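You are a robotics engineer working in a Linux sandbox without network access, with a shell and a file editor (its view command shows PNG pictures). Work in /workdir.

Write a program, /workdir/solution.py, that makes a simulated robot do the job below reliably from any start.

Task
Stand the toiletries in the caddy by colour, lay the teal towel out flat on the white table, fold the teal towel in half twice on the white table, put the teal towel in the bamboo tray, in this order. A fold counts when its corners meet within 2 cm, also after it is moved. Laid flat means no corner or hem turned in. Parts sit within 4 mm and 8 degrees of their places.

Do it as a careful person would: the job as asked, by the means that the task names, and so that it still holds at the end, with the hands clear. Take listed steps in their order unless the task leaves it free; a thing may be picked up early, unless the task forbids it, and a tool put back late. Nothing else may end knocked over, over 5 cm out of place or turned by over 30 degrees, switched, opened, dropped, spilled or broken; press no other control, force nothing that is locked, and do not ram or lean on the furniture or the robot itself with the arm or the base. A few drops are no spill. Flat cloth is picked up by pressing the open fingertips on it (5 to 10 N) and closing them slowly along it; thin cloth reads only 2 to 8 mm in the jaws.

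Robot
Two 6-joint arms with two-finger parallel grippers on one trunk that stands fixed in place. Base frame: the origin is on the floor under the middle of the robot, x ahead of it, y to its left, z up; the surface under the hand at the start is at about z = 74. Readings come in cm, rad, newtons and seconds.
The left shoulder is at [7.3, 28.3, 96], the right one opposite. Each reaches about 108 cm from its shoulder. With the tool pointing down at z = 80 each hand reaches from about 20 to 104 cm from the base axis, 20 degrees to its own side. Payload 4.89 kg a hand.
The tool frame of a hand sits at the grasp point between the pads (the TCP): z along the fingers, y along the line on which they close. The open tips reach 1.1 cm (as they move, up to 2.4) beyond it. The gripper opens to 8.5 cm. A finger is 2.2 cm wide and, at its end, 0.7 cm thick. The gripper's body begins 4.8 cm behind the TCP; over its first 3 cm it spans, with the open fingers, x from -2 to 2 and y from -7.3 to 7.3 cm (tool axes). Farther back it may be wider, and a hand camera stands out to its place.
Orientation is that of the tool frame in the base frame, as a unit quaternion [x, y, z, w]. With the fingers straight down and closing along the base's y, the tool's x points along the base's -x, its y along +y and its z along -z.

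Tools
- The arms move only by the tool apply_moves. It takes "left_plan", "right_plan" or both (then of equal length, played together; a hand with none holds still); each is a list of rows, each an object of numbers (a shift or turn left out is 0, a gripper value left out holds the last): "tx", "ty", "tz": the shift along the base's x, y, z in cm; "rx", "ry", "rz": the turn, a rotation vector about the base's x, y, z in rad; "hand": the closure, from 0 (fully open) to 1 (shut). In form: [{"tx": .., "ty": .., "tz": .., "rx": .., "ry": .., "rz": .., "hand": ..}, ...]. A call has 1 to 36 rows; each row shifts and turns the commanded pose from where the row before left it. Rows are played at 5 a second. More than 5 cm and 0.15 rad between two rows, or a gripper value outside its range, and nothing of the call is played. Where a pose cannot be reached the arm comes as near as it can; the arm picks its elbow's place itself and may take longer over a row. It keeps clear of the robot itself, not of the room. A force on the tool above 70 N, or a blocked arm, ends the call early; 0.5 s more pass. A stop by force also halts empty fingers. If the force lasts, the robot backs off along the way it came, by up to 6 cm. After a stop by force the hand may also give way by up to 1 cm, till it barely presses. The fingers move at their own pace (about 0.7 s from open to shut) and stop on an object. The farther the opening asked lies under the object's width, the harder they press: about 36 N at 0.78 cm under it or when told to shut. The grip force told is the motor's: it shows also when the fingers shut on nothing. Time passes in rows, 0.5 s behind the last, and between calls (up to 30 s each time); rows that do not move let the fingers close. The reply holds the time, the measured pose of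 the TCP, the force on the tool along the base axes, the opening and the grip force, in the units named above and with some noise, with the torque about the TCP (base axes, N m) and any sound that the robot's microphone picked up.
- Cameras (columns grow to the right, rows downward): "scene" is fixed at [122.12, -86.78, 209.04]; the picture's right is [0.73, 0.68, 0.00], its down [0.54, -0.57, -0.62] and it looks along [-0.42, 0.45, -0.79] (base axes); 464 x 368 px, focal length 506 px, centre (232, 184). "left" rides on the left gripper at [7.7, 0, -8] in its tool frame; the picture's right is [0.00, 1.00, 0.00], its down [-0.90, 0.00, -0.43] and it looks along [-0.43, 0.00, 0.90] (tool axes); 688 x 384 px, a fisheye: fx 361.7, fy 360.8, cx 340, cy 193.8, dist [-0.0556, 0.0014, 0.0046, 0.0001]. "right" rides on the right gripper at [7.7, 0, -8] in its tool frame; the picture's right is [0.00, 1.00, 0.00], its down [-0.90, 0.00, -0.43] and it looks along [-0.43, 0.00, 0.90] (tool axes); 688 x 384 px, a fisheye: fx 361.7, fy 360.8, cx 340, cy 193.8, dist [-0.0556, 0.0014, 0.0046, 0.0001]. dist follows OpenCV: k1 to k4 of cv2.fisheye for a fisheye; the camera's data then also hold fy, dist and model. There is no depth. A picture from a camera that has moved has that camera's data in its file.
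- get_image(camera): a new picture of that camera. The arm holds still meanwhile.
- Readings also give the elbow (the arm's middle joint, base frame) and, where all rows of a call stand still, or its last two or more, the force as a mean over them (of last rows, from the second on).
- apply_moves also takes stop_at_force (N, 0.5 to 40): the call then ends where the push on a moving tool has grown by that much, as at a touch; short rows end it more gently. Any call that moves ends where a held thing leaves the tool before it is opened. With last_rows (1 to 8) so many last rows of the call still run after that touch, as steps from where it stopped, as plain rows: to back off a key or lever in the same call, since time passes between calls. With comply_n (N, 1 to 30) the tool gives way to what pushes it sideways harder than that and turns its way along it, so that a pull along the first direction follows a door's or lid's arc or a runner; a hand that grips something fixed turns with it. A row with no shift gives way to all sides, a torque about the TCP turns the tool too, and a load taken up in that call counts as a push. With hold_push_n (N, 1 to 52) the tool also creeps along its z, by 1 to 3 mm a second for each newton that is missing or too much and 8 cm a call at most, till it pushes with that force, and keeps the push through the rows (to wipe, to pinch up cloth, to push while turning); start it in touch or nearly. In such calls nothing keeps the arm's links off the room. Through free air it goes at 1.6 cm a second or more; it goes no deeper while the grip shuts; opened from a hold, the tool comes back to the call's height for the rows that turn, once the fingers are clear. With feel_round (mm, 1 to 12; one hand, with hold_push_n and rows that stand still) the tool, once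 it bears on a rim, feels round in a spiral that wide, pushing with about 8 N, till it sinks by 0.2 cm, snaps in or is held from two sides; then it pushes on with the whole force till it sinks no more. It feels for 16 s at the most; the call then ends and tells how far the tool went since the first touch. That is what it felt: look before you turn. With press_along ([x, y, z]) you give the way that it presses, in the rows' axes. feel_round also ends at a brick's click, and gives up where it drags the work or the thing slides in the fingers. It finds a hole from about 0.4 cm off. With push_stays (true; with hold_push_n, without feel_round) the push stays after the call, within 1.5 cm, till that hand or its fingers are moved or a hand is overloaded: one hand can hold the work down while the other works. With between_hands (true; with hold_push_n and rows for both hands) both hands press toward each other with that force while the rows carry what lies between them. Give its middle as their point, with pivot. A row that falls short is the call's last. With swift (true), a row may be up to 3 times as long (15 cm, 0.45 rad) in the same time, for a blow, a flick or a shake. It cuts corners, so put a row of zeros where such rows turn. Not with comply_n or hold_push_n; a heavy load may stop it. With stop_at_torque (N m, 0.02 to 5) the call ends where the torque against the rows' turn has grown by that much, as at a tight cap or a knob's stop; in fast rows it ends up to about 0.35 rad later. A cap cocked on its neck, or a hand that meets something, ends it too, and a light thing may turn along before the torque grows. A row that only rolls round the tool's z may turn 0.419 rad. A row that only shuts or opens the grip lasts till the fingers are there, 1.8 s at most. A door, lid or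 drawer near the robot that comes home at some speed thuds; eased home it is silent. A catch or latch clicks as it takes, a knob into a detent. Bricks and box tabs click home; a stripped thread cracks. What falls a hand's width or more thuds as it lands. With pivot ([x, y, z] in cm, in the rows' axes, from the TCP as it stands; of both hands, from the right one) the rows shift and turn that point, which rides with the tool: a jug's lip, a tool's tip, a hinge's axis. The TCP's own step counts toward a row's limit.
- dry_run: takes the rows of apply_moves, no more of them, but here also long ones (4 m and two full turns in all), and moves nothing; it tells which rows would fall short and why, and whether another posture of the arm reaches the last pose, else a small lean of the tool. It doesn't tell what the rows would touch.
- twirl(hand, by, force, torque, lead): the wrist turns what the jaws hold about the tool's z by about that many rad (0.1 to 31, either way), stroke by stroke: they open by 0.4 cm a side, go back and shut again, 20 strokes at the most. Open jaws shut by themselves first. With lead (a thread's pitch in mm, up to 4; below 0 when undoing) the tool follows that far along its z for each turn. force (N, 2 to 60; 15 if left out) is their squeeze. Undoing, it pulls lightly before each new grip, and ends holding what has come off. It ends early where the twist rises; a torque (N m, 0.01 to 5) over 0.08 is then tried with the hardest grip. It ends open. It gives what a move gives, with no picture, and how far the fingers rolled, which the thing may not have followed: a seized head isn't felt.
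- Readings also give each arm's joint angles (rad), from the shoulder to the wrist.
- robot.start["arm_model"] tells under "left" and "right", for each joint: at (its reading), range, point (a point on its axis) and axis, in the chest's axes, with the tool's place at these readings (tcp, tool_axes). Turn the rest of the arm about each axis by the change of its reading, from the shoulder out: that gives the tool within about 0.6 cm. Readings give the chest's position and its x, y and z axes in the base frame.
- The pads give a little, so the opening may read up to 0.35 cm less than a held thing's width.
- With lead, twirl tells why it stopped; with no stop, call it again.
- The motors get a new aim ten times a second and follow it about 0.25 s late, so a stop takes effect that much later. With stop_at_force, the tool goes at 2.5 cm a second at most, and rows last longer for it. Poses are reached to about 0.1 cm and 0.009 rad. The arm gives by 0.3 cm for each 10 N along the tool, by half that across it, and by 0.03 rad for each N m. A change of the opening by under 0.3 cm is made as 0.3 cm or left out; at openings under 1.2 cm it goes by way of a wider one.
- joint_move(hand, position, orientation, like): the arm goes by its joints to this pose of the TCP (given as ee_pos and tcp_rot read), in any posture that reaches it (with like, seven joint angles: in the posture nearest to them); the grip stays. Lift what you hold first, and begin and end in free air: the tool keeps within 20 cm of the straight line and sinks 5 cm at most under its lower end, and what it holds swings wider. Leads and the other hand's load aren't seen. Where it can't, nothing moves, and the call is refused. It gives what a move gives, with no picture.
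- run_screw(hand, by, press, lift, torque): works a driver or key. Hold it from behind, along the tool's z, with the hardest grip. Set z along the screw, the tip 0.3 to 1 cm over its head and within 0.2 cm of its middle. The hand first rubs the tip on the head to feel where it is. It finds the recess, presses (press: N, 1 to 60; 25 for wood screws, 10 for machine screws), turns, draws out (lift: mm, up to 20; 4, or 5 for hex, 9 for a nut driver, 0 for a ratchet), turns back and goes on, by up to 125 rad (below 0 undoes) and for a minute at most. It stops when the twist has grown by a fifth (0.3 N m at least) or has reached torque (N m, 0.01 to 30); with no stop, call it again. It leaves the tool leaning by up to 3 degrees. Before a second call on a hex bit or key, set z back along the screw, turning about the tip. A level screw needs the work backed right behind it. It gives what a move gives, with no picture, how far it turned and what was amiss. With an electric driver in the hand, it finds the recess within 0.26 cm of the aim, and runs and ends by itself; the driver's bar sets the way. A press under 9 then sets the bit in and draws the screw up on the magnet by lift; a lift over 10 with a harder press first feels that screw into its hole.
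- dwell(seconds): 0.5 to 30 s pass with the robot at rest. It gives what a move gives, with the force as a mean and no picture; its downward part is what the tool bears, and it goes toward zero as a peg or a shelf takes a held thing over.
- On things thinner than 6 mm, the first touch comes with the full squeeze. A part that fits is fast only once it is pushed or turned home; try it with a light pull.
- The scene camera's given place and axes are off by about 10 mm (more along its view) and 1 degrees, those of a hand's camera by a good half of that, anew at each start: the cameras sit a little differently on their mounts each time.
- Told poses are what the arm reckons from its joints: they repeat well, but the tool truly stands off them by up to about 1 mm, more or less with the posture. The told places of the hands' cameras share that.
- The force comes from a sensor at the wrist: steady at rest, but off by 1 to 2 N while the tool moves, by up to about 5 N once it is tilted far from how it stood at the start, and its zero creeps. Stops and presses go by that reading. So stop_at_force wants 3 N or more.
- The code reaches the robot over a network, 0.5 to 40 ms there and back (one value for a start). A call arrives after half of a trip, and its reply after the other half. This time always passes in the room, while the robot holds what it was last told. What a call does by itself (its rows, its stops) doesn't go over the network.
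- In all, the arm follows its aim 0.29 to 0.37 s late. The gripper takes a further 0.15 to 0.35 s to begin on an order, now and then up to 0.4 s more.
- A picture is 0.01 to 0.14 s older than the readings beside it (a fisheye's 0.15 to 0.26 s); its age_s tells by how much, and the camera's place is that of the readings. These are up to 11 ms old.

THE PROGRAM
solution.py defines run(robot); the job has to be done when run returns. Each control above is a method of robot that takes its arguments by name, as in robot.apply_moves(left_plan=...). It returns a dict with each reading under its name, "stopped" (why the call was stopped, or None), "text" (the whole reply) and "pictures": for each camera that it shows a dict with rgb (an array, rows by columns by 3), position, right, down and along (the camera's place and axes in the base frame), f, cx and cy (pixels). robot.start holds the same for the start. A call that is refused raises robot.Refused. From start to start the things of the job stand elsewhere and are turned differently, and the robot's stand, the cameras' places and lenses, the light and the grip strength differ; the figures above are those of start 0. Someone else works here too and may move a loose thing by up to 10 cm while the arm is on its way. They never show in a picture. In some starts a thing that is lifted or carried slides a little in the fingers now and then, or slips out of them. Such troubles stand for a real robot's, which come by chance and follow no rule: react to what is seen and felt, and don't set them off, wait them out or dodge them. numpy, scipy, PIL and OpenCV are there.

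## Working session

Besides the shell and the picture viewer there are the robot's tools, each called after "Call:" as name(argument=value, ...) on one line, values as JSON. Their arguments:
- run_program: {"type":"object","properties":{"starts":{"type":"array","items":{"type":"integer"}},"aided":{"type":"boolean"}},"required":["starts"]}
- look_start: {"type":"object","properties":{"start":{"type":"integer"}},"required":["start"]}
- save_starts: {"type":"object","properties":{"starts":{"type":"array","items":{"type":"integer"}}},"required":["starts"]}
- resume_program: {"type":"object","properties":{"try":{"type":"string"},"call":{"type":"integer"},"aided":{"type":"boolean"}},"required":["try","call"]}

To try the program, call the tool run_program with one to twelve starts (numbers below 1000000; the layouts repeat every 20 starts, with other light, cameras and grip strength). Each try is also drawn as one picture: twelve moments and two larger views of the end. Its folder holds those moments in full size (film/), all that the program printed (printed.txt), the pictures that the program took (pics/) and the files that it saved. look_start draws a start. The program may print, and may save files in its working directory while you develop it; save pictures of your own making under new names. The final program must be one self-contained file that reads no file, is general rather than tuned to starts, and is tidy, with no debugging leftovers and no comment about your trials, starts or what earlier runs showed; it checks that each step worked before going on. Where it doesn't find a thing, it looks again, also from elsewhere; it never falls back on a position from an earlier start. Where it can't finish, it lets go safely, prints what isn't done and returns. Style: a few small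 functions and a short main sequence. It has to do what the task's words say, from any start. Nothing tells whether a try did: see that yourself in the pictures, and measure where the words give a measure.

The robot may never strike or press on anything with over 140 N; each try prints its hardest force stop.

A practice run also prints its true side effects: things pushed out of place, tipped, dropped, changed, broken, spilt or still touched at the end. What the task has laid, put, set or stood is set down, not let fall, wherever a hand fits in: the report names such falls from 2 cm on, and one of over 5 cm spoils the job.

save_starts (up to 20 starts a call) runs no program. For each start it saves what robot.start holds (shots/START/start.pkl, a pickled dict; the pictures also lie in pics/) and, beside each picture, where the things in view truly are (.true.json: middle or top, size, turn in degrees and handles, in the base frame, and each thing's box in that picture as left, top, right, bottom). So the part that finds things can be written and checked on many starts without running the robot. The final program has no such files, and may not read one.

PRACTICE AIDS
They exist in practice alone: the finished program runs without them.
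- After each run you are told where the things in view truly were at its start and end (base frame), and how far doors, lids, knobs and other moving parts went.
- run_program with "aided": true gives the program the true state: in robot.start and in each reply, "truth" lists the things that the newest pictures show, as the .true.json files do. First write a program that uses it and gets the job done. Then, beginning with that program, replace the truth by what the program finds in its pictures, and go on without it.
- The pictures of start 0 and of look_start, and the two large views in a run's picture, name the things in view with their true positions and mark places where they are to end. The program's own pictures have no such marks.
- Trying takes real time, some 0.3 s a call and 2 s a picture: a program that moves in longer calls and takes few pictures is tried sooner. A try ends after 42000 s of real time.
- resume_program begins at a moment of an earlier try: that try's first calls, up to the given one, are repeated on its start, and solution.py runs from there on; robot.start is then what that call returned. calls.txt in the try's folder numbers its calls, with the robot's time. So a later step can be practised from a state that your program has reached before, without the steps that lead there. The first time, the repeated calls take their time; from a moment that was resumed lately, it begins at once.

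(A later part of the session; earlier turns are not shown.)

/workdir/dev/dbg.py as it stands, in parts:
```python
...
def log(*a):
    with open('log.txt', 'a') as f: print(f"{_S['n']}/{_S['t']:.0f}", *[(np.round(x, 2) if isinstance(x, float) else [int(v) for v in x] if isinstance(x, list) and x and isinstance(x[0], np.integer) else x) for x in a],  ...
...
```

Call:
run_program(starts=[8,9,10,11,12,13,14,15,16,17,18,19], aided=true)

```text
start 8: the program ran to its end; ended at 342 s after 168 calls; force stops 0; side effects: none; picture: runs/011_start8/film.png
truly, at the start (base frame, cm): caddy middle [35.8, 46.2, 75.8], turned 89.0 degrees; shampoo miniature middle [56.0, 31.4, 79.0], turned -55.0 degrees; shower gel miniature middle [67.6, 39.0, 78.6], turned 170.0 degrees; lotion miniature middle [56.3, 41.3, 78.4], turned 75.0 degrees; after-sun miniature middle [56.5, 21.2, 78.2], turned 27.0 degrees; wrapped soap middle [62.9, 25.0, 77.3], turned 135.0 degrees; teal towel middle [43.8, -6.0, 75.9], its own corners [[42.8, 5.7, 74.6], [36.5, -2.3, 74.8], [29.7, -15.5, 74.4], [46.7, 2.1, 79.3]], 30% lying open; white table top [60.0, 0.0, 74.0], turned -90.0 degrees; bamboo tray top [45.0, -37.5, 74.5], turned -90.0 degrees; round vase middle [85.0, 45.0, 81.6], turned -90.0 degrees
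truly, at the end (base frame, cm): caddy middle [35.8, 46.2, 75.8], turned 89.0 degrees; shampoo miniature middle [56.0, 31.4, 79.0], turned -55.0 degrees; shower gel miniature middle [67.6, 39.0, 78.6], turned 170.0 degrees; lotion miniature middle [52.8, 49.7, 75.5], turned 18.0 degrees; after-sun miniature middle [36.1, 51.2, 79.0], turned 27.0 degrees; wrapped soap middle [36.1, 56.2, 78.1], turned 89.0 degrees; teal towel middle [57.6, -10.9, 74.6], its own corners [[83.4, -16.0, 75.8], [66.0, 3.2, 74.6], [32.6, -18.7, 74.6], [48.0, 3.1, 74.5]], 59% lying open; white table top [60.0, 0.0, 74.0], turned -90.0 degrees; bamboo tray top [45.0, -37.5, 74.5], turned -90.0 degrees; bamboo tray middle [45.0, -37.5, 75.2], turned -90.0 degrees
EXC  cloth.rectangle()
  File "solution.py", line 1101, in see_towel
    arms.travel(WATCHING, width=OPEN)
    ~~~~~~~~~~~^^^^^^^^^^^^^^^^^^^^^^
  File "solution.py", line 314, in travel
    raise Trouble(f"a move was cut short ({stopped})")
<run_path>.Trouble: a move was cut short (the arm fell short)

start 9: the program ran to its end; ended at 507 s after 285 calls; force stops 0; side effects: none; picture: runs/011_start9/film.png
truly, at the start (base frame, cm): caddy middle [35.2, 35.1, 75.8], turned 106.0 degrees; shampoo miniature middle [63.5, 26.8, 79.0], turned -115.0 degrees; shower gel miniature middle [47.3, 28.2, 78.6], turned -176.0 degrees; lotion miniature middle [65.3, 3.9, 78.4], turned -140.0 degrees; after-sun miniature middle [42.8, 18.2, 78.2], turned -154.0 degrees; wrapped soap middle [63.3, 33.5, 77.3], turned -149.0 degrees; teal towel middle [46.4, -16.4, 76.1], its own corners [[43.0, -6.1, 74.5], [38.8, -16.0, 74.4], [35.8, -27.0, 74.7], [47.7, -9.1, 79.5]], 27% lying open; white table top [60.0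, -10.0, 74.0], turned -90.0 degrees; bamboo tray top [45.0, -47.5, 74.5], turned -90.0 degrees; round vase middle [85.0, 35.0, 81.6], turned -90.0 degrees
truly, at the end (base frame, cm): caddy middle [35.2, 35.1, 75.8], turned 106.0 degrees; shampoo miniature middle [38.1, 25.6, 79.8], turned -92.0 degrees; shower gel miniature middle [36.6, 30.3, 79.4], turned -172.0 degrees; lotion miniature middle [35.1, 35.1, 79.2], turned -144.0 degrees; after-sun miniature middle [33.8, 39.9, 79.0], turned -154.0 degrees; wrapped soap middle [32.4, 44.6, 78.1], turned -73.0 degrees; teal towel middle [53.0, 5.4, 74.7], its own corners [[45.1, -12.9, 74.4], [59.3, -13.4, 74.4], [67.6, 25.5, 76.3], [55.0, 1.8, 74.9]], 56% lying open; white table top [60.0, -10.0, 74.0], turned -90.0 degrees; bamboo tray top [45.0, -47.5, 74.5], turned -90.0 degrees; round vase middle [85.0, 35.0, 81.6], turned -90.0 degrees
EXC  cloth.rectangle()
  File "solution.py", line 1101, in see_towel
    arms.travel(WATCHING, width=OPEN)
    ~~~~~~~~~~~^^^^^^^^^^^^^^^^^^^^^^
  File "solution.py", line 314, in travel
    raise Trouble(f"a move was cut short ({stopped})")
<run_path>.Trouble: a move was cut short (the arm fell short)

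start 10: the program ran to its end; ended at 1151 s after 711 calls; force stops 0; side effects: none; picture: runs/011_start10/film.png
truly, at the start (base frame, cm): caddy middle [32.8, 34.5, 75.8], turned -57.0 degrees; shampoo miniature middle [49.3, 25.9, 79.0], turned 122.0 degrees; shower gel miniature middle [60.6, 50.1, 78.6], turned 114.0 degrees; lotion miniature middle [60.3, 26.2, 78.4], turned 161.0 degrees; after-sun miniature middle [46.0, 46.9, 78.2], turned -12.0 degrees; wrapped soap middle [51.9, 41.5, 77.3], turned 118.0 degrees; teal towel middle [41.7, -12.1, 76.2], its own corners [[33.9, -3.4, 74.5], [34.6, -14.9, 74.3], [37.7, -26.2, 76.3], [36.6, -3.6, 78.3]], 28% lying open; white table top [55.0, 0.0, 74.0], turned -90.0 degrees; bamboo tray top [40.0, -37.5, 74.5], turned -90.0 degrees; round vase middle [80.0, 45.0, 81.6], turned -90.0 degrees
truly, at the end (base frame, cm): caddy middle [32.8, 34.5, 75.8], turned -57.0 degrees; shampoo miniature middle [27.3, 42.9, 79.8], turned 127.0 degrees; shower gel miniature middle [30.1, 38.7, 79.4], turned 115.0 degrees; lotion miniature middle [32.8, 34.6, 79.2], turned 161.0 degrees; after-sun miniature middle [35.5, 30.3, 79.0], turned -12.0 degrees; wrapped soap middle [38.2, 26.1, 78.1], turned 125.0 degrees; teal towel middle [66.0, -4.5, 74.6], its own corners [[77.0, 8.4, 74.4], [75.5, -18.2, 74.9], [75.1, -18.3, 74.3], [75.6, 9.0, 74.3]], 50% lying open; white table top [55.0, 0.0, 74.0], turned -90.0 degrees; bamboo tray top [40.0, -37.5, 74.5], turned -90.0 degrees

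start 11: the program ran to its end; ended at 2357 s after 1700 calls; force stops 0; side effects: none; picture: runs/011_start11/film.png
truly, at the start (base frame, cm): caddy middle [51.3, 38.1, 75.8], turned -1.0 degrees; shampoo miniature middle [61.9, 16.0, 79.0], turned -43.0 degrees; shower gel miniature middle [37.5, 20.9, 78.6], turned 82.0 degrees; lotion miniature middle [48.3, 48.9, 78.4], turned -52.0 degrees; after-sun miniature middle [76.3, 20.7, 78.2], turned -132.0 degrees; wrapped soap middle [80.5, 28.3, 77.3], turned 108.0 degrees; teal towel middle [49.0, -15.5, 76.2], its own corners [[43.5, -5.3, 74.5], [41.3, -16.5, 74.4], [41.2, -29.1, 74.6], [47.7, -8.2, 76.8]], 28% lying open; white table top [65.0, -5.0, 74.0], turned -90.0 degrees; bamboo tray top [50.0, -42.5, 74.5], turned -90.0 degrees; bamboo tray middle [50.0, -42.5, 75.2], turned -90.0 degrees
truly, at the end (base frame, cm): caddy middle [51.3, 38.1, 75.8], turned -1.0 degrees; shampoo miniature middle [61.9, 16.0, 79.0], turned -43.0 degrees; shower gel miniature middle [37.5, 20.9, 78.6], turned 82.0 degrees; lotion miniature middle [48.3, 48.9, 78.4], turned -52.0 degrees; after-sun miniature middle [76.3, 20.7, 78.2], turned -132.0 degrees; wrapped soap middle [80.4, 28.7, 77.3], turned 113.0 degrees; teal towel middle [58.2, -16.0, 74.6], its own corners [[33.2, -23.3, 75.4], [47.2, -3.2, 74.3], [84.0, -20.7, 75.1], [67.0, -0.6, 74.4]], 61% lying open; white table top [65.0, -5.0, 74.0], turned -90.0 degrees; bamboo tray top [50.0, -42.5, 74.5], turned -90.0 degrees; bamboo tray middle [50.0, -42.5, 75.2], turned -90.0 degrees
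EXC  cloth.rectangle()
  File "solution.py", line 1101, in see_towel
    arms.travel(WATCHING, width=OPEN)
    ~~~~~~~~~~~^^^^^^^^^^^^^^^^^^^^^^
  File "solution.py", line 314, in travel
    raise Trouble(f"a move was cut short ({stopped})")
<run_path>.Trouble: a move was cut short (the arm fell short)

start 12: the program ran to its end; ended at 673 s after 374 calls; force stops 0; side effects: none; picture: runs/011_start12/film.png
truly, at the start (base frame, cm): caddy middle [41.6, 44.9, 75.8], turned -94.0 degrees; shampoo miniature middle [56.9, 37.8, 79.0], turned -107.0 degrees; shower gel miniature middle [69.2, 25.2, 78.6], turned -72.0 degrees; lotion miniature middle [43.2, 24.3, 78.4], turned 14.0 degrees; after-sun miniature middle [73.5, 46.3, 78.2], turned -161.0 degrees; wrapped soap middle [71.0, 18.6, 77.3], turned -175.0 degrees; teal towel middle [47.2, -4.0, 76.2], its own corners [[43.4, 6.6, 74.6], [39.3, -4.0, 74.4], [37.2, -15.6, 74.6], [48.4, 4.4, 78.3]], 28% lying open; white table top [65.0, 0.0, 74.0], turned -90.0 degrees; bamboo tray top [50.0, -37.5, 74.5], turned -90.0 degrees; bamboo tray middle [50.0, -37.5, 75.2], turned -90.0 degrees
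truly, at the end (base frame, cm): caddy middle [41.6, 44.9, 75.8], turned -94.0 degrees; shampoo miniature middle [42.3, 55.0, 79.8], turned -32.0 degrees; shower gel miniature middle [42.0, 49.9, 79.4], turned -12.0 degrees; lotion miniature middle [41.6, 45.0, 79.2], turned 73.0 degrees; after-sun miniature middle [41.3, 39.9, 79.0], turned -160.0 degrees; wrapped soap middle [41.0, 35.0, 78.1], turned -94.0 degrees; teal towel middle [50.8, -31.0, 75.8], its own corners [[56.8, -28.3, 77.3], [58.1, -29.3, 76.7], [52.7, -14.0, 74.3], [52.7, -24.2, 76.5]], 38% lying open; white table top [65.0, 0.0, 74.0], turned -90.0 degrees; bamboo tray top [50.0, -37.5, 74.5], turned -90.0 degrees; bamboo tray middle [50.0, -37.5, 75.2], turned -90.0 degrees

start 13: the program ran to its end; ended at 421 s after 231 calls; force stops 0; side effects: none; picture: runs/011_start13/film.png
truly, at the start (base frame, cm): caddy middle [37.6, 19.9, 75.8], turned 90.0 degrees; shampoo miniature middle [70.8, 22.2, 79.0], turned -5.0 degrees; shower gel miniature middle [54.2, 38.2, 78.6], turned 139.0 degrees; lotion miniature middle [54.2, 13.8, 78.4], turned 4.0 degrees; after-sun miniature middle [28.5, 25.1, 78.2], turned 3.0 degrees; wrapped soap middle [62.9, 14.2, 77.3], turned -7.0 degrees; teal towel middle [41.0, -12.7, 76.1], its own corners [[37.1, -1.3, 74.6], [32.9, -10.7, 74.6], [32.2, -26.5, 74.3], [41.3, -4.1, 80.0]], 27% lying open; white table top [60.0, -10.0, 74.0], turned -90.0 degrees; bamboo tray top [45.0, -47.5, 74.5], turned -90.0 degrees; round vase middle [85.0, 35.0, 81.6], turned -90.0 degrees; bamboo tray middle [45.0, -47.5, 75.2], turned -90.0 degrees
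truly, at the end (base frame, cm): caddy middle [37.6, 19.9, 75.8], turned 90.0 degrees; shampoo miniature middle [37.6, 9.9, 79.8], turned -3.0 degrees; shower gel miniature middle [37.6, 14.9, 79.4], turned 139.0 degrees; lotion miniature middle [37.6, 20.0, 79.2], turned 4.0 degrees; after-sun miniature middle [37.5, 25.0, 79.0], turned 2.0 degrees; wrapped soap middle [37.5, 29.9, 78.1], turned -90.0 degrees; teal towel middle [57.3, 12.7, 75.1], its own corners [[52.9, -8.6, 74.3], [60.4, -3.9, 74.5], [63.8, 25.0, 74.8], [55.4, 11.4, 76.8]], 44% lying open; white table top [60.0, -10.0, 74.0], turned -90.0 degrees; bamboo tray top [45.0, -47.5, 74.5], turned -90.0 degrees; round vase middle [85.0, 35.0, 81.6], turned -90.0 degrees
EXC  cloth.rectangle()
  File "solution.py", line 1101, in see_towel
    arms.travel(WATCHING, width=OPEN)
    ~~~~~~~~~~~^^^^^^^^^^^^^^^^^^^^^^
  File "solution.py", line 314, in travel
    raise Trouble(f"a move was cut short ({stopped})")
<run_path>.Trouble: a move was cut short (the arm fell short)

start 14: the program ran to its end; ended at 1312 s after 811 calls; force stops 0; side effects: none; picture: runs/011_start14/film.png
truly, at the start (base frame, cm): caddy middle [38.6, 25.8, 75.8], turned -98.0 degrees; shampoo miniature middle [49.2, 46.4, 79.0], turned 36.0 degrees; shower gel miniature middle [63.6, 18.8, 78.6], turned -164.0 degrees; lotion miniature middle [52.3, 23.4, 78.4], turned 63.0 degrees; after-sun miniature middle [50.7, 29.2, 78.2], turned -147.0 degrees; wrapped soap middle [71.9, 40.4, 77.3], turned -139.0 degrees; teal towel middle [46.5, -10.5, 76.0], its own corners [[44.8, 0.8, 74.5], [38.9, -7.9, 74.7], [33.7, -19.9, 74.4], [48.7, -2.3, 80.0]], 28% lying open; white table top [65.0, -5.0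, 74.0], turned -90.0 degrees; bamboo tray top [50.0, -42.5, 74.5], turned -90.0 degrees; round vase middle [90.0, 40.0, 81.6], turned -90.0 degrees; bamboo tray middle [50.0, -42.5, 75.2], turned -90.0 degrees
truly, at the end (base frame, cm): caddy middle [38.6, 25.8, 75.8], turned -98.0 degrees; shampoo miniature middle [40.1, 35.7, 79.8], turned -54.0 degrees; shower gel miniature middle [39.3, 30.7, 79.4], turned -105.0 degrees; lotion miniature middle [38.6, 25.8, 79.2], turned 123.0 degrees; after-sun miniature middle [37.9, 20.9, 79.0], turned -148.0 degrees; wrapped soap middle [37.2, 16.0, 78.1], turned -98.0 degrees; teal towel middle [48.2, -44.1, 76.1], its own corners [[60.0, -34.4, 75.5], [59.1, -34.9, 74.9], [55.2, -41.7, 74.8], [30.4, -40.1, 77.0]], 34% lying open; white table top [65.0, -5.0, 74.0], turned -90.0 degrees; bamboo tray top [50.0, -42.5, 74.5], turned -90.0 degrees; bamboo tray middle [50.0, -42.5, 75.2], turned -90.0 degrees

start 15: the program ran to its end; ended at 521 s after 267 calls; force stops 0; side effects: none; picture: runs/011_start15/film.png
truly, at the start (base frame, cm): caddy middle [35.9, 23.6, 75.8], turned 73.0 degrees; shampoo miniature middle [43.0, 54.0, 79.0], turned -27.0 degrees; shower gel miniature middle [62.9, 21.8, 78.6], turned 152.0 degrees; lotion miniature middle [54.5, 48.1, 78.4], turned 148.0 degrees; after-sun miniature middle [63.9, 36.9, 78.2], turned -28.0 degrees; wrapped soap middle [48.6, 28.1, 77.3], turned -134.0 degrees; teal towel middle [42.4, -7.0, 76.1], its own corners [[43.0, 4.2, 74.3], [34.8, -3.6, 74.7], [28.5, -12.4, 74.3], [45.7, 0.1, 79.7]], 27% lying open; white table top [60.0, 0.0, 74.0], turned -90.0 degrees; bamboo tray top [45.0, -37.5, 74.5], turned -90.0 degrees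; round vase middle [85.0, 45.0, 81.6], turned -90.0 degrees
truly, at the end (base frame, cm): caddy middle [35.9, 23.6, 75.8], turned 73.0 degrees; shampoo miniature middle [32.8, 14.0, 79.8], turned 19.0 degrees; shower gel miniature middle [34.4, 19.0, 79.4], turned -162.0 degrees; lotion miniature middle [35.9, 23.6, 79.2], turned -167.0 degrees; after-sun miniature middle [37.5, 28.5, 79.0], turned 32.0 degrees; wrapped soap middle [38.9, 33.2, 78.1], turned -107.0 degrees; teal towel middle [64.0, -2.2, 75.0], its own corners [[51.0, 19.3, 76.2], [58.5, 12.1, 74.3], [74.7, -24.0, 74.3], [68.1, -8.8, 74.3]], 44% lying open; white table top [60.0, 0.0, 74.0], turned -90.0 degrees; bamboo tray top [45.0, -37.5, 74.5], turned -90.0 degrees; round vase middle [85.0, 45.0, 81.6], turned -90.0 degrees
EXC  cloth.rectangle()
  File "solution.py", line 1101, in see_towel
    arms.travel(WATCHING, width=OPEN)
    ~~~~~~~~~~~^^^^^^^^^^^^^^^^^^^^^^
  File "solution.py", line 314, in travel
    raise Trouble(f"a move was cut short ({stopped})")
<run_path>.Trouble: a move was cut short (the arm fell short)

start 16: the program ran to its end; ended at 692 s after 370 calls; force stops 0; side effects: none; picture: runs/011_start16/film.png
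truly, at the start (base frame, cm): caddy middle [41.8, 47.5, 75.8], turned -91.0 degrees; shampoo miniature middle [77.9, 39.7, 79.0], turned 52.0 degrees; shower gel miniature middle [70.7, 54.0, 78.6], turned 146.0 degrees; lotion miniature middle [51.6, 29.8, 78.4], turned -58.0 degrees; after-sun miniature middle [33.8, 45.5, 78.2], turned 17.0 degrees; wrapped soap middle [50.2, 45.2, 77.3], turned 47.0 degrees; teal towel middle [49.8, 5.5, 76.3], its own corners [[45.8, 17.0, 74.5], [41.6, 7.5, 74.6], [41.2, -7.9, 74.9], [50.1, 14.2, 79.8]], 26% lying open; white table top [65.0, 5.0, 74.0], turned -90.0 degrees; bamboo tray top [50.0, -32.5, 74.5], turned -90.0 degrees; bamboo tray middle [50.0, -32.5, 75.2], turned -90.0 degrees
truly, at the end (base frame, cm): caddy middle [41.8, 47.5, 75.8], turned -91.0 degrees; shampoo miniature middle [42.1, 57.6, 79.8], turned 127.0 degrees; shower gel miniature middle [41.9, 52.6, 79.4], turned 87.0 degrees; lotion miniature middle [41.8, 47.5, 79.2], turned 4.0 degrees; after-sun miniature middle [41.7, 42.5, 79.0], turned -28.0 degrees; wrapped soap middle [41.6, 37.5, 78.1], turned 88.0 degrees; teal towel middle [76.2, 2.4, 75.3], its own corners [[87.6, 9.0, 74.7], [86.1, 11.0, 75.3], [76.1, -9.9, 74.3], [86.0, 9.9, 74.3]], 31% lying open; white table top [65.0, 5.0, 74.0], turned -90.0 degrees; bamboo tray top [50.0, -32.5, 74.5], turned -90.0 degrees

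start 17: the program ran to its end; ended at 428 s after 249 calls; force stops 0; side effects: none; picture: runs/011_start17/film.png
truly, at the start (base frame, cm): caddy middle [39.9, 25.9, 75.8], turned 76.0 degrees; shampoo miniature middle [62.0, 23.1, 79.0], turned 150.0 degrees; shower gel miniature middle [51.2, 21.9, 78.6], turned 76.0 degrees; lotion miniature middle [57.8, 39.2, 78.4], turned 145.0 degrees; after-sun miniature middle [36.5, 51.5, 78.2], turned 94.0 degrees; wrapped soap middle [69.8, 41.1, 77.3], turned -163.0 degrees; teal towel middle [45.8, -7.4, 76.1], its own corners [[41.9, 4.0, 74.6], [37.6, -5.4, 74.6], [36.6, -21.0, 74.3], [45.8, 1.1, 80.1]], 28% lying open; white table top [60.0, 0.0, 74.0], turned -90.0 degrees; bamboo tray top [45.0, -37.5, 74.5], turned -90.0 degrees; round vase middle [85.0, 45.0, 81.6], turned -90.0 degrees; bamboo tray middle [45.0, -37.5, 75.2], turned -90.0 degrees
truly, at the end (base frame, cm): caddy middle [39.9, 25.9, 75.8], turned 76.0 degrees; shampoo miniature middle [37.4, 16.2, 79.8], turned 147.0 degrees; shower gel miniature middle [38.6, 21.1, 79.4], turned 135.0 degrees; lotion miniature middle [39.8, 25.9, 79.2], turned -170.0 degrees; after-sun miniature middle [41.1, 30.7, 79.0], turned 154.0 degrees; wrapped soap middle [42.3, 35.7, 78.1], turned -105.0 degrees; teal towel middle [66.2, 5.2, 74.7], its own corners [[83.4, -13.5, 74.3], [55.9, -11.3, 74.3], [55.2, 28.3, 75.9], [57.2, 10.6, 74.3]], 61% lying open; white table top [60.0, 0.0, 74.0], turned -90.0 degrees; bamboo tray top [45.0, -37.5, 74.5], turned -90.0 degrees; round vase middle [85.0, 45.0, 81.6], turned -90.0 degrees
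EXC  cloth.rectangle()
  File "solution.py", line 1101, in see_towel
    arms.travel(WATCHING, width=OPEN)
    ~~~~~~~~~~~^^^^^^^^^^^^^^^^^^^^^^
  File "solution.py", line 314, in travel
    raise Trouble(f"a move was cut short ({stopped})")
<run_path>.Trouble: a move was cut short (the arm fell short)

start 18: the program ran to its end; ended at 789 s after 395 calls; force stops 0; side effects: none; picture: runs/011_start18/film.png
truly, at the start (base frame, cm): caddy middle [45.3, 37.3, 75.8], turned 89.0 degrees; shampoo miniature middle [63.8, 43.8, 79.0], turned -124.0 degrees; shower gel miniature middle [62.3, 27.2, 78.6], turned 53.0 degrees; lotion miniature middle [68.7, 8.4, 78.4], turned -4.0 degrees; after-sun miniature middle [41.3, 17.1, 78.2], turned 111.0 degrees; wrapped soap middle [74.8, 24.5, 77.3], turned -31.0 degrees; teal towel middle [49.2, -9.2, 76.1], its own corners [[43.7, 0.8, 74.5], [41.0, -10.1, 74.5], [40.0, -21.0, 74.6], [45.9, -1.0, 79.2]], 28% lying open; white table top [65.0, -5.0, 74.0], turned -90.0 degrees; bamboo tray top [50.0, -42.5, 74.5], turned -90.0 degrees; bamboo tray middle [50.0, -42.5, 75.2], turned -90.0 degrees
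truly, at the end (base frame, cm): caddy middle [45.3, 37.3, 75.8], turned 89.0 degrees; shampoo miniature middle [63.8, 43.8, 79.0], turned -124.0 degrees; shower gel miniature middle [62.3, 27.2, 78.6], turned 53.0 degrees; lotion miniature middle [81.7, 5.2, 75.5], turned -80.0 degrees; after-sun miniature middle [45.4, 42.3, 79.0], turned 96.0 degrees; wrapped soap middle [45.5, 47.3, 78.1], turned -90.0 degrees; teal towel middle [52.4, -3.9, 74.3], its own corners [[39.5, -24.6, 74.3], [65.8, -24.7, 74.4], [65.6, 16.4, 74.3], [38.7, 16.6, 74.3]], 99% lying open; white table top [65.0, -5.0, 74.0], turned -90.0 degrees; bamboo tray top [50.0, -42.5, 74.5], turned -90.0 degrees; bamboo tray middle [50.0, -42.5, 75.2], turned -90.0 degrees

start 19: the program ran to its end; ended at 546 s after 286 calls; force stops 0; side effects: none; picture: runs/011_start19/film.png
truly, at the start (base frame, cm): caddy middle [36.2, 18.3, 75.8], turned 101.0 degrees; shampoo miniature middle [67.4, 18.5, 79.0], turned 14.0 degrees; shower gel miniature middle [33.1, 35.6, 78.6], turned 6.0 degrees; lotion miniature middle [38.4, 42.8, 78.4], turned 138.0 degrees; after-sun miniature middle [70.0, 11.6, 78.2], turned -110.0 degrees; wrapped soap middle [48.5, 31.6, 77.3], turned -83.0 degrees; teal towel middle [41.1, -14.2, 76.1], its own corners [[38.1, -2.3, 74.6], [33.4, -11.2, 74.7], [27.9, -25.6, 74.3], [42.5, -6.1, 80.1]], 28% lying open; white table top [60.0, -10.0, 74.0], turned -90.0 degrees; bamboo tray top [45.0, -47.5, 74.5], turned -90.0 degrees; round vase middle [85.0, 35.0, 81.6], turned -90.0 degrees; bamboo tray middle [45.0, -47.5, 75.2], turned -90.0 degrees
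truly, at the end (base frame, cm): caddy middle [36.2, 18.3, 75.8], turned 101.0 degrees; shampoo miniature middle [38.1, 8.5, 79.8], turned 14.0 degrees; shower gel miniature middle [37.2, 13.4, 79.4], turned 6.0 degrees; lotion miniature middle [36.2, 18.2, 79.2], turned 139.0 degrees; after-sun miniature middle [35.2, 23.1, 79.0], turned -110.0 degrees; wrapped soap middle [34.3, 28.2, 78.1], turned -78.0 degrees; teal towel middle [56.0, -9.1, 74.3], its own corners [[32.5, -1.9, 74.7], [39.8, -27.2, 74.7], [79.0, -17.2, 74.3], [72.6, 9.4, 74.3]], 100% lying open; white table top [60.0, -10.0, 74.0], turned -90.0 degrees; bamboo tray top [45.0, -47.5, 74.5], turned -90.0 degrees; bamboo tray middle [45.0, -47.5, 75.2], turned -90.0 degrees
EXC LD{f + 1}', cloth)
  File "solution.py", line 1101, in see_towel
    arms.travel(WATCHING, width=OPEN)
    ~~~~~~~~~~~^^^^^^^^^^^^^^^^^^^^^^
  File "solution.py", line 314, in travel
    raise Trouble(f"a move was cut short ({stopped})")
<run_path>.Trouble: a move was cut short (the arm fell short)
```

```bash
cd /workdir; for i in 9 13 17; do echo == $i; awk '/SEEN/{f=1} f' runs/011_start$i/log.txt | grep -v '^ ' | cut -c1-230 | head -14; tail -4 runs/011_start$i/calls.txt; done
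```

```text
== 9
271/468 SEEN [[43.0, -6.1, 74.5], [38.8, -16.0, 74.4], [35.8, -27.0, 74.7], [47.7, -9.1, 79.5]] 0.27 81.7 294 None
271/468    holds [(np.float64(-0.6), [[36.0, -27.0]]), (np.float64(-0.9), [[56.0, -10.0]]), (np.float64(-1.0), [[52.0, -25.0]]), (np.float64(-1.1), [[44.0, -29.0]])]
271/468    plan [[37.7, -25.7]] 46.37 {'right': [[37.7, -25.7, 86.9, 0.6, 0.0], [38.5, -25.5, 122.8, 1.0, 0.0], [66.7, 23.3, 74.9, 1.0, 0.0]]}
274/472    drift [(array([-0., -0.]), np.float64(5.235742092132568))]
277/486    pinch {'right': (array([ 37.78, -25.63,  74.48,   0.59,   0.  ]), 0.79)}
281/499    widths [0.33]
285/507 Traceback (most recent call last):
<run_path>.Trouble: a move was cut short (the arm fell short)

285/507 wall 602
282 503.5 s apply_moves
283 504.3 s apply_moves
284 505.9 s apply_moves
285 506.9 s apply_moves
== 13
217/370 SEEN [[37.1, -1.3, 74.6], [32.9, -10.7, 74.6], [32.2, -26.5, 74.3], [41.3, -4.1, 80.0]] 0.27 80.0 292 None
217/370    holds [(np.float64(-0.6), [[32.0, -26.0]]), (np.float64(-0.7), [[52.0, -10.0]]), (np.float64(-0.7), [[37.0, -2.0]]), (np.float64(-0.9), [[32.0, -12.0]])]
217/370    plan [[32.6, -24.0]] 46.37 {'right': [[32.6, -24.0, 86.9, 1.3, 0.0], [48.0, -28.0, 122.8, 1.3, 0.0], [62.6, 26.4, 74.9, 1.3, 0.0]]}
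220/375    drift [(array([-0., -0.]), np.float64(4.722851276397705))]
223/398    pinch {'right': (array([ 32.61, -24.02,  74.01,   1.27,  -0.  ]), 0.6)}
227/413    widths [0.43]
231/420 Traceback (most recent call last):
<run_path>.Trouble: a move was cut short (the arm fell short)

231/420 wall 549
228 416.7 s apply_moves
229 417.5 s apply_moves
230 419.0 s apply_moves
231 420.5 s apply_moves
== 17
235/387 SEEN [[41.9, 4.0, 74.6], [37.6, -5.4, 74.6], [36.6, -21.0, 74.3], [45.8, 1.1, 80.1]] 0.28 80.1 295 None
235/387    holds [(np.float64(-0.6), [[37.0, -21.0]]), (np.float64(-0.7), [[57.0, -4.0]]), (np.float64(-0.7), [[42.0, 3.0]]), (np.float64(-0.8), [[37.0, -8.0]])]
235/387    plan [[37.2, -18.9]] 46.37 {'right': [[37.2, -18.9, 86.9, 1.2, 0.0], [76.0, -34.0, 122.8, 1.8, 0.6], [61.4, 20.4, 74.9, 1.8, 0.0]]}
238/392    drift [(array([-0. ,  0.6]), np.float64(14.991933326721192))]
241/405    pinch {'right': (array([ 37.3 , -18.26,  74.28,   1.19,   0.  ]), 0.45)}
245/420    widths [0.45]
249/428 Traceback (most recent call last):
<run_path>.Trouble: a move was cut short (the arm fell short)

249/428 wall 552
246 423.6 s apply_moves
247 424.4 s apply_moves
248 426.0 s apply_moves
249 427.5 s apply_moves
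```

```bash
cd /workdir; for i in 8 18; do echo == $i; awk '/SEEN/{exit} /purple/{f=1} f' runs/011_start$i/log.txt | cut -c1-200 | head -24; done; echo == 11; head -42 runs/011_start11/log.txt | cut -c1-160
```

```text
== 8
110/202 purple [0.03 0.03 0.  ] gap 1.6 [56.33 41.33 78.2   0.    0.  ] [35.89 46.13 79.    1.05  0.  ] 3.0
113/206    over 0.7 [0.07 0.01 0.  ]
115/213    grip 2.96 3.0
116/216 !! stopped stopped in row 9 (left hand): the held thing left the tool; the commanded pose is now the measured one
125/230    both 0.76 False [-0.01  0.1   0.  ] tilt90
125/230 purple lies [-0.01  0.1   0.  ] tilt90 gap -2.83 [53.09 48.85 74.9   1.88  0.4 ] [49.   23.   77.4   2.   -1.17]
126/236 !! stopped stopped in row 20 (left hand): the arm was blocked (forearm on something outside); the commanded pose is now the measured one
126/236 TROUBLE a move was cut short (stopped in row 20 (left hand): the arm was blocked (forearm on something outside); the commanded pose is now the measured one)
131/241    cloth 2 325 0.8
== 18
182/322 purple [-0.01  0.08  0.  ] gap 1.6 [68.69  8.48 78.2  -1.05  0.  ] [45.27 37.27 79.   -1.05  0.  ] 3.0
185/325    over 0.71 [0.03 0.02 0.  ]
187/332    grip 2.93 3.0
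188/334 !! stopped stopped in row 6 (left hand): the held thing left the tool; the commanded pose is now the measured one
197/351    both 0.81 False [0.01 0.07 0.  ] tilt90
197/351 purple lies [0.01 0.07 0.  ] tilt90 gap 1.6 [75.18 12.91 74.98 -2.55 -0.6 ] [77.    2.   77.4  -3.    0.97]
200/356    over 0.62 [0.14 0.14 0.  ] tilt90
202/363    grip 2.96 3.0
203/368 !! stopped stopped in row 21 (left hand): the held thing left the tool; the commanded pose is now the measured one
212/386    both 0.82 False [ 0.05 -0.02  0.  ] tilt90
212/386 purple lies [ 0.05 -0.02  0.  ] tilt90 gap -3.91 [80.77  5.01 74.9   0.17  0.4 ] [77.   -5.   77.4   0.   -1.17]
213/389 TROUBLE a move was cut short (the arm fell short)
218/394    cloth 2 306 0.8
== 11
23/32 cal right [-0.22 -0.66 -1.81] [0.25 0.05 0.37] [178, 177, 176, 183] [-0.01 -0.13 -0.56]
39/58 cal left [ 0.26  0.37 -0.09] [ 0.02 -0.02  0.37] [180, 187, 149, 188, 188] [-0.04 -0.04 -0.37]
45/75    both 0.21 True [ 0.2  -0.47  0.  ]
45/75    both 0.42 True [-0.07 -0.11  0.  ]
48/83    both 0.12 False [-1.2   0.57 -0.9 ]
48/83    both 0.2 True [ 0.22 -0.45  0.  ]
51/88    both 0.44 True [ 0.05 -0.05  0.  ]
51/88 pink [ 0.05 -0.05  0.  ] gap 1.6 [80.55 28.25 78.2  -1.31  0.2 ] [61.26 37.83 79.   -0.02  0.2 ] 4.8
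54/94    over 0.54 [-0.1   0.01  0.  ]
56/100    grip 4.93 4.8
59/106    caddy 78 [ 0.01 -0.03 -0.34]
63/110    caddy 72 [-0.04 -0.04 -0.44]
67/117    down 0.1 (array([-0.1 , -0.13,  3.6 ]), 0, 3.0)
71/121       load [0.  0.5 4. ] [0.06 0.05 0.02]
71/121       away [ 0.93 -0.36] [-0.36  0.14]
73/123    down 0.08 (array([ 0.1 , -0.12,  3.6 ]), 0, 3.0)
77/127       load [-0.7  0.6  3.6] [-0.06  0.07 -0.01]
77/127       away [0.09 1.  ] [-0.05 -0.57]
79/130    down 0.09 (array([ 0.  , -0.03,  3.6 ]), 0, 4.0)
83/134       load [0.4 0.  3.7] [0.06 0.   0.01]
83/134       away [ 0.34 -0.94] [-0.12  0.34]
85/136    down 0.09 (array([ 0.  , -0.13,  3.6 ]), 0, 1.0)
89/140       load [0.2 0.5 4.2] [-0.09 -0.01  0.03]
89/140       away [-0.34  0.94] [ 0.22 -0.61]
91/143    down 0.08 (array([ 0.1 , -0.12,  3.6 ]), 0, 1.0)
95/146       load [-0.6 -0.7  4.1] [-0.23 -0.01  0.06]
95/146       away [-0.66  0.75] [ 0.82 -0.93]
97/149    down 0.06 (array([-0.  ,  0.17,  3.6 ]), 0, 2.0)
101/153       load [-0.4 -0.7  3.7] [ 0.12 -0.01  0.  ]
101/153       away [-0.55 -0.83] [0.62 0.94]
103/156    down 0.07 (array([-0.1 ,  0.07,  3.6 ]), 0, 2.0)
107/159       load [0.9 0.6 3.3] [-0.03 -0.06  0.03]
107/159       away [-0.53  0.85] [ 0.27 -0.43]
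109/162    down 0.09 (array([-0.1 ,  0.07,  3.6 ]), 1, 3.0)
113/166       load [0.2 0.4 4.4] [ 0.1  -0.03  0.  ]
113/166       away [-0.75 -0.66] [0.4  0.35]
115/168    down 0.11 (array([-0.2 , -0.03,  3.6 ]), 1, 2.0)
119/172       load [ 1.  -0.4  3.1] [-0.06  0.03  0.02]
119/172       away [0.98 0.2 ] [-1.16 -0.24]
121/175    down 0.06 (array([-0.1 , -0.03,  3.6 ]), 1, 2.0)
125/178       load [0.5 0.1 3.7] [ 0.05 -0.12  0.  ]
125/178       away [-0.98 -0.19] [1.31 0.26]
```

```bash
cd /workdir; cat src/d_find.py | sed -n 1,180p; grep -E "pink|grip" runs/011_start11/log.txt | cut -c1-150 | head -14
```

```text
# ---------------------------------------------------------------- finding the caddy

CADDY_SIZE, CADDY_TOP, CADDY_FLOOR = (25.6, 7.2), TABLE_Z + 3.6, TABLE_Z + 0.8
SOAP = "pink"
SIZES = {SOAP: (2.2, 4.8, 6.6), "yellow": (2.8, 2.8, 8.4), "purple": (3.0, 3.0, 8.8),
         "orange": (3.2, 3.2, 9.2), "teal": (3.6, 3.6, 10.0)}
PLACES = {SOAP: 10.0, "yellow": 5.0, "purple": 0.0, "orange": -5.0, "teal": -10.0}  # along the caddy
HOLES = [(PLACES[name], size[0] + 0.2) for name, size in SIZES.items() if name != SOAP]
SLOT = (2.4, 5.0)


def caddy_pattern(xy):
    holes = in_box(xy, np.array([PLACES[SOAP], 0, 0]), SLOT)
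    for place, width in HOLES:
        holes |= norm(xy - [place, 0]) < width / 2
    return 2.0 * (in_box(xy, np.zeros(3), CADDY_SIZE) & ~holes) - in_box(xy, np.zeros(3), np.add(CADDY_SIZE, 2))


def caddy_edges():
    """Points on the edges of the caddy's top, in its own axes, and the directions that lead off the wood."""
    ring = unit(np.arange(24) * np.pi / 12)
    edges = [np.c_[[place, 0] + ring * width / 2, -ring] for place, width in HOLES]
    for middle, size, sense in (((0, 0), CADDY_SIZE, 1), ((PLACES[SOAP], 0), SLOT, -1)):
        for normal in unit(np.arange(4) * np.pi / 2).round():
            length = np.abs(normal[::-1]) @ size
            along = np.linspace(0.4 - length / 2, length / 2 - 0.4, int(2 * length ** 0.8))[:, None] * normal[::-1]
            edges.append(np.c_[middle + normal * size / 2 + along, np.tile(sense * normal, (len(along), 1))])
    return np.split(np.vstack(edges), 2, axis=1)


def on_caddy(frame, xy, z=CADDY_TOP):
    return lifted(frame[:2] + turned(xy, frame[2]), z)


def match_caddy(view, frame, reach):
    """The caddy's edge points that the view shows, the pixels where they are, and the edges' normals there."""
    points, normals = caddy_edges()
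    pixels, off, along = (view.project(on_caddy(frame, points + 0.01 * step))
                          for step in (0, normals, turned(normals, np.pi / 2)))
    outward = turned(along - pixels, np.pi / 2) / norm(along - pixels)[:, None]
    outward *= np.sign((outward * (off - pixels)).sum(1))[:, None]
    found, good = match_edges(view, "wood", pixels, outward, reach)
    return points[good], found[good], outward[good]


def fit_caddy(views, frame, mount=None, reaches=(10, 4, 2)):
    """Fit the caddy's place, and the camera's mount if one is given, to the edges in the views.

    Returns the place, the mount, and for each view the number of edge points that fit.
    """
    def misses(x):
        if mount is not None:
            for view in views:
                view.remount(x[3:])
        return [((view.project(on_caddy(x[:3], points)) - found) * outward).sum(1)
                for view, (points, found, outward) in zip(views, matches)]

    x = first = np.r_[frame, [] if mount is None else mount]
    spread = np.array([3, 3, 0.3, 0.5, 0.5, 0.5, 0.01, 0.01, 0.01])[:len(x)]
    for reach in reaches:
        matches = [match_caddy(view, x[:3], reach) for view in views]
        x = fit(lambda x: np.concatenate(misses(x)), x, first, spread, reach / 4)
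    return x[:3], x[3:], [(np.abs(m) < 1.5).sum() for m in misses(x)]


def find_caddy(room, views):
    """The caddy's middle and the direction of its slot, roughly, or None."""
    score, frame = find_shape(room, views, "wood", CADDY_TOP, caddy_pattern, np.radians(np.arange(0, 360, 4)), reach=16)
    return frame if score > 0.25 else None


# ---------------------------------------------------------------- finding the toiletries

class Item:
    """A toiletry, named by its colour, with the middle of its foot and its own axes as columns."""

    seated = False

    def __init__(self, name, foot, axes):
        self.name, self.foot, self.axes, self.size = name, np.asarray(foot, float), axes, np.array(SIZES[name])

    def at(self, points):
        return self.foot + np.asarray(points) @ self.axes.T

    def middle(self):
        return self.at([0, 0, self.size[2] / 2])

    def stands(self):
        return self.axes[2, 2] > 0.9

    def corners(self):
        """Points that span its coloured part, in its own axes."""
        width, _, height = self.size
        if self.name == SOAP:
            return np.array(list(itertools.product((-0.5, 0.5), (-0.5, 0.5), (0, 1)))) * self.size
        rings = ((width / 2, 0), (width / 2, 0.68 * height), (1.0, 0.82 * height))
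        return np.vstack([lifted(radius * unit(np.arange(32) * np.pi / 16), z) for radius, z in rings])

    def shifted(self, x):
        """The item moved over the table by x and y, and turned about its middle."""
        turn = Rotation.from_euler("z", x[2]).as_matrix()
        return Item(self.name, self.middle() + lifted(x[:2], 0) + turn @ (self.foot - self.middle()), turn @ self.axes)

    def posts(self):
        long = max((0, 1), key=lambda k: self.size[k]) if self.stands() else 2
        radius, top = self.size[0] / 2, self.at(self.corners())[:, 2].max()
        reach = max(self.size[long] / 2 - radius, 0) * self.axes[:2, long]
        xy = self.middle()[:2] + np.outer((-1, 0, 1), reach)
        if self.stands():
            return lifted(lifted(xy, radius * (1.3 if self.name == SOAP else 1)), self.at([0, 0, self.size[2]])[2])
        return lifted(lifted(xy, self.size[1] * 0.6), top)


def outline(view, item):
    """Points on the item's outline in the view: in its own axes, their pixels, and the outward normals."""
    corners = item.corners()
    seen = (item.at(corners) - view.position) @ view.axes.T
    hull = cv2.convexHull(np.float32(seen[:, :2] / np.maximum(seen[:, 2:], 1)), returnPoints=False)[:, 0]
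    ring = corners[np.r_[hull, hull[0]]]
    run = np.r_[0, norm(np.diff(view.project(item.at(ring)), axis=0)).cumsum()]
    points = np.stack([np.interp(np.linspace(0, run[-1], 90, endpoint=False), run, c) for c in ring.T], 1)
    pixels = view.project(item.at(points))
    outward = turned(np.roll(pixels, -1, 0) - np.roll(pixels, 1, 0), -np.pi / 2)
    return points, pixels, outward / (norm(outward)[:, None] + 1e-9)


def fit_item(views, item, reaches=(14, 8, 4, 2)):
    """Fit a resting item to its outlines. Returns it and how well it explains the views, from 0 to 1."""
    def misses(x):
        return np.concatenate([((view.project(item.shifted(x).at(points)) - found) * outward).sum(1)
                               for view, points, found, outward in matches])

    x, spread = np.zeros(3), np.array([3, 3, 0.5 if item.name == SOAP or not item.stands() else 0.001])
    for reach in reaches:
        matches, spill = [], []
        for view in views:
            points, pixels, outward = outline(view, item.shifted(x))
            found, good = match_edges(view, item.name, pixels, outward, reach)
            matches.append((view, points[good], found[good], outward[good]))
            spill.append(pick(view.colour(item.name), (pixels + 4 * outward)[None]))
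        x = fit(misses, x, 0, spread, reach / 3, 3)
    return item.shifted(x), (np.abs(misses(x)) < 1.6).sum() / np.size(spill) - np.mean(spill)


def resting_guesses(view, name, pixels):
    """The ways in which an item might stand or lie so as to show in these pixels."""
    width, depth, height = SIZES[name]
    xy = view.on_plane(pixels.mean(0), TABLE_Z + (0.5 if name == SOAP else 0.42) * height)[:2]
    for yaw in np.arange(6 if name == SOAP else 1) * np.pi / 6:
        yield Item(name, [*xy, TABLE_Z], Rotation.from_euler("z", yaw).as_matrix())
    for roll, thick in ((0, width), (np.pi / 2, depth))[:2 if name == SOAP else 1]:
        flat = view.on_plane(pixels, TABLE_Z + thick / 2)
        long = np.linalg.eigh(np.cov(flat[:, :2].T))[1][:, 1]
        vivid = np.cov(flat[:, :2] @ long, view.saturation[tuple(pixels[:, ::-1].astype(int).T)])[0, 1]
        for sense in (np.sign(vivid),) if name == SOAP else (1, -1):  # the soap is pale toward its foot
            axes = Rotation.from_euler("zyz", [roll, np.pi / 2, heading(sense * long)]).as_matrix()
            yield Item(name, flat.mean(0) - (0.5 if name == SOAP else 0.38) * height * axes[:, 2], axes)


def find_item(room, view, name):
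    """The toiletry of this colour on the table as the view shows it, or None, and how well it fits."""
    mask = (view.colour(name) * view.clear > 0.5).astype(np.uint8)
    mask = cv2.morphologyEx(cv2.morphologyEx(mask, cv2.MORPH_OPEN, np.ones((3, 3))), cv2.MORPH_CLOSE, np.ones((9, 9)))
    count, labels, stats, middles = cv2.connectedComponentsWithStats(mask)
    spots = view.on_plane(middles, TABLE_Z + 3)
    areas = stats[:, 4] * (norm(spots - view.position) / view.picture["f"]) ** 2
    likely = on_table(room, spots, -1) & (areas > 3) & (areas < 70) & ~in_box(spots, room.caddy, CADDY_SIZE)
    best = None, 0.3
    for label in [k for k in np.argsort(-areas) if k and likely[k]][:3]:
        for guess in resting_guesses(view, name, np.argwhere(labels == label)[:, ::-1].astype(float)):
            item, score = fit_item([view], guess)
            score -= 0.0 if item.stands() else 0.08
            if score > best[1] and not in_box(item.middle(), room.caddy, np.add(CADDY_SIZE, 1)):
                best = item, score
    return best
51/88 pink [ 0.05 -0.05  0.  ] gap 1.6 [80.55 28.25 78.2  -1.31  0.2 ] [61.26 37.83 79.   -0.02  0.2 ] 4.8
56/100    grip 4.93 4.8
160/230 pink [-0.05 -0.09  0.  ] gap 1.6 [80.55 28.21 78.2  -1.21  0.2 ] [61.25 37.81 79.   -0.03  0.2 ] 4.8
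165/240    grip 4.95 4.8
269/368 pink [-0.14 -0.08  0.  ] gap 1.6 [80.46 28.22 78.2  -1.15  0.2 ] [61.28 37.86 79.   -0.02  0.2 ] 4.8
274/380    grip 4.95 4.8
378/508 pink [-0.05 -0.07  0.  ] gap 1.6 [80.35 28.33 78.2  -1.11  0.2 ] [61.26 37.84 79.   -0.03  0.2 ] 4.8
383/519    grip 4.95 4.8
493/660 pink [ 0.07 -0.02  0.  ] gap 1.6 [80.37 28.38 78.2  -1.19  0.2 ] [61.27 37.84 79.   -0.02  0.2 ] 4.8
498/672    grip 4.93 4.8
602/799 pink [-0.1  -0.15  0.  ] gap 1.6 [80.4  28.25 78.2  -1.12  0.2 ] [61.29 37.85 79.   -0.02  0.2 ] 4.8
607/810    grip 4.88 4.8
717/951 pink [0.06 0.03 0.  ] gap 1.6 [80.36 28.53 78.2  -1.2   0.2 ] [61.28 37.83 79.   -0.02  0.2 ] 4.8
722/963    grip 4.93 4.8
```

```bash
cd /workdir; python3 - <<'E'
import re,glob
for f in sorted(glob.glob('runs/008_start*/log.txt')+glob.glob('runs/011_start*/log.txt')):
    cur=None; out=[]
    for l in open(f):
        w=l.split()
        if len(w)>3 and w[1] in ('pink','teal','orange','purple','yellow') and 'gap' in l:
            cur=[w[1],0,'',l]; out.append(cur)
        elif cur and len(w)>1 and w[1]=='down': 
            cur[1]+=1
            if cur[1]==1: cur[2]=l.split('down')[1].strip().replace('array','')
        elif cur and len(w)>1 and w[1]=='grip': cur.append(w[2]+'/'+w[3])
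    p=[c for c in out if c[0]=='pink'][:3]
    print(f[5:-8],''.join(f'{c[0][0]}{c[1]} ' for c in out[:7]),'|',[(c[2],c[4:],re.findall(r'([-\d.]+) *\]',c[3])[1]) for c in p])
E
```

```text
008_start0 p1 y1 p1 o1 t1  | [('-2.8 (([-0.08,  0.08,  0.8 ]), 0, 0.0)', ['2.19/2.2'], '0.4')]
008_start1 p4 y1 p1 o1 t1  | [('0.12 (([-0.1 , -0.03,  3.6 ]), 0, 178.0)', ['4.88/4.8'], '0.')]
008_start10 p6 y1 p1 o1 t1  | [('-0.03 (([-0.04,  0.09,  3.6 ]), 0, 2.0)', ['4.88/4.8'], '0.')]
008_start2 p3 y1 p1 o1 t1  | [('0.34 (([ 0.08, -0.1 ,  3.6 ]), 0, 0.0)', ['4.88/4.8'], '0.')]
008_start3 p1 y1 p1 o1 t1  | [('-2.75 (([ 0.03, -0.1 ,  0.8 ]), 0, 179.0)', ['4.8/4.8'], '0.4')]
008_start4 p1 y1 p1 o1 t1  | [('-2.8 (([ 0.05, -0.05,  0.8 ]), 0, 0.0)', ['4.81/4.8'], '0.')]
008_start5 p1 y1 p1 o1 t1  | [('-2.85 (([0.02, 0.  , 0.8 ]), 0, 0.0)', ['4.79/4.8'], '0.')]
008_start6 p1 y1 p1 o1 t1  | [('-2.77 (([-0.04, -0.06,  0.8 ]), 0, 0.0)', ['4.79/4.8'], '0.')]
008_start7 p6 y1 p1 o1 t1  | [('0.03 (([-0.12,  0.01,  3.6 ]), 0, 4.0)', ['4.96/4.8'], '-0.2')]
008_start8 p11 y1 p1 o1 t1  | [('0.28 (([ 0.2 , -0.12,  3.6 ]), 1, 0.0)', ['4.8/4.8'], '0.4')]
011_start10 p14 p14 p14 p1 y1 p1 o1  | [('0.03 (([-0.1 ,  0.01,  3.6 ]), 0, 4.0)', ['4.95/4.8'], '0.'), ('0.03 (([-0.04,  0.09,  3.6 ]), 0, 176.0)', ['4.91/4.8'], '0.'), ('-0.03 (([-0.01, -0.05,  3.6 ]), 0, 3.0)', ['4.91/4.8'], '0.')]
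011_start11 p14 p14 p14 p14 p14 p14 p14  | [('0.1 (([-0.1 , -0.13,  3.6 ]), 0, 3.0)', ['4.93/4.8'], '0.2'), ('-0.06 (([-0.1 , -0.03,  3.6 ]), 1, 175.0)', ['4.95/4.8'], '0.2'), ('-0.01 (([ 0.  , -0.13,  3.6 ]), 0, 176.0)', ['4.95/4.8'], '0.2')]
011_start12 p8 y1 p1 o1 t4  | [('-0.08 (([-0.09,  0.19,  3.6 ]), 0, 0.0)', ['2.2/2.2'], '0.')]
011_start13 p6 y1 p1 o1 t1  | [('0.0 (([-0.1,  0.1,  3.6]), 0, 0.0)', ['4.8/4.8'], '0.')]
011_start14 p14 p14 p14 p14 p1 y1 p1  | [('-0.01 (([ 0.01, -0.11,  3.6 ]), 0, 3.0)', ['4.92/4.8'], '-0.2'), ('-0.05 (([-0.1 , -0.02,  3.6 ]), 0, 4.0)', ['4.96/4.8'], '-0.2'), ('-0.04 (([-0.09, -0.12,  3.6 ]), 0, 3.0)', ['4.96/4.8'], '-0.2')]
011_start15 p3 y1 p1 o1 t1  | [('0.07 (([ 0.09, -0.16,  3.6 ]), 0, 1.0)', ['4.87/4.8'], '0.')]
011_start16 p1 y1 p1 o1 t3  | [('-2.79 (([ 0.  , -0.03,  0.8 ]), 0, 179.0)', ['4.8/4.8'], '0.')]
011_start17 p6 y1 p1 o1 t1  | [('0.03 (([ 0.02, -0.08,  3.6 ]), 0, 177.0)', ['4.86/4.8'], '0.')]
011_start18 p0 p7 y0 y0 y1 p0 p0  | [('', ['4.84/4.8'], '0.2'), ('-0.1 (([-0.1 , -0.03,  3.6 ]), 1, 2.0)', ['4.87/4.8'], '0.2')]
011_start19 p2 y1 p1 o1 t1  | [('-0.04 (([-0.1 ,  0.11,  3.6 ]), 0, 1.0)', ['4.84/4.8'], '0.')]
011_start8 p2 y1 p0 p0  | [('0.38 (([-0.09, -0.33,  3.6 ]), 1, 0.0)', ['4.8/4.8'], '0.4')]
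011_start9 y1 p0 p0 p1 o1 t0 t0  | [('-0.04 (([0.1 , 0.02, 3.6 ]), 0, 1.0)', ['4.85/4.8'], '0.4')]
```

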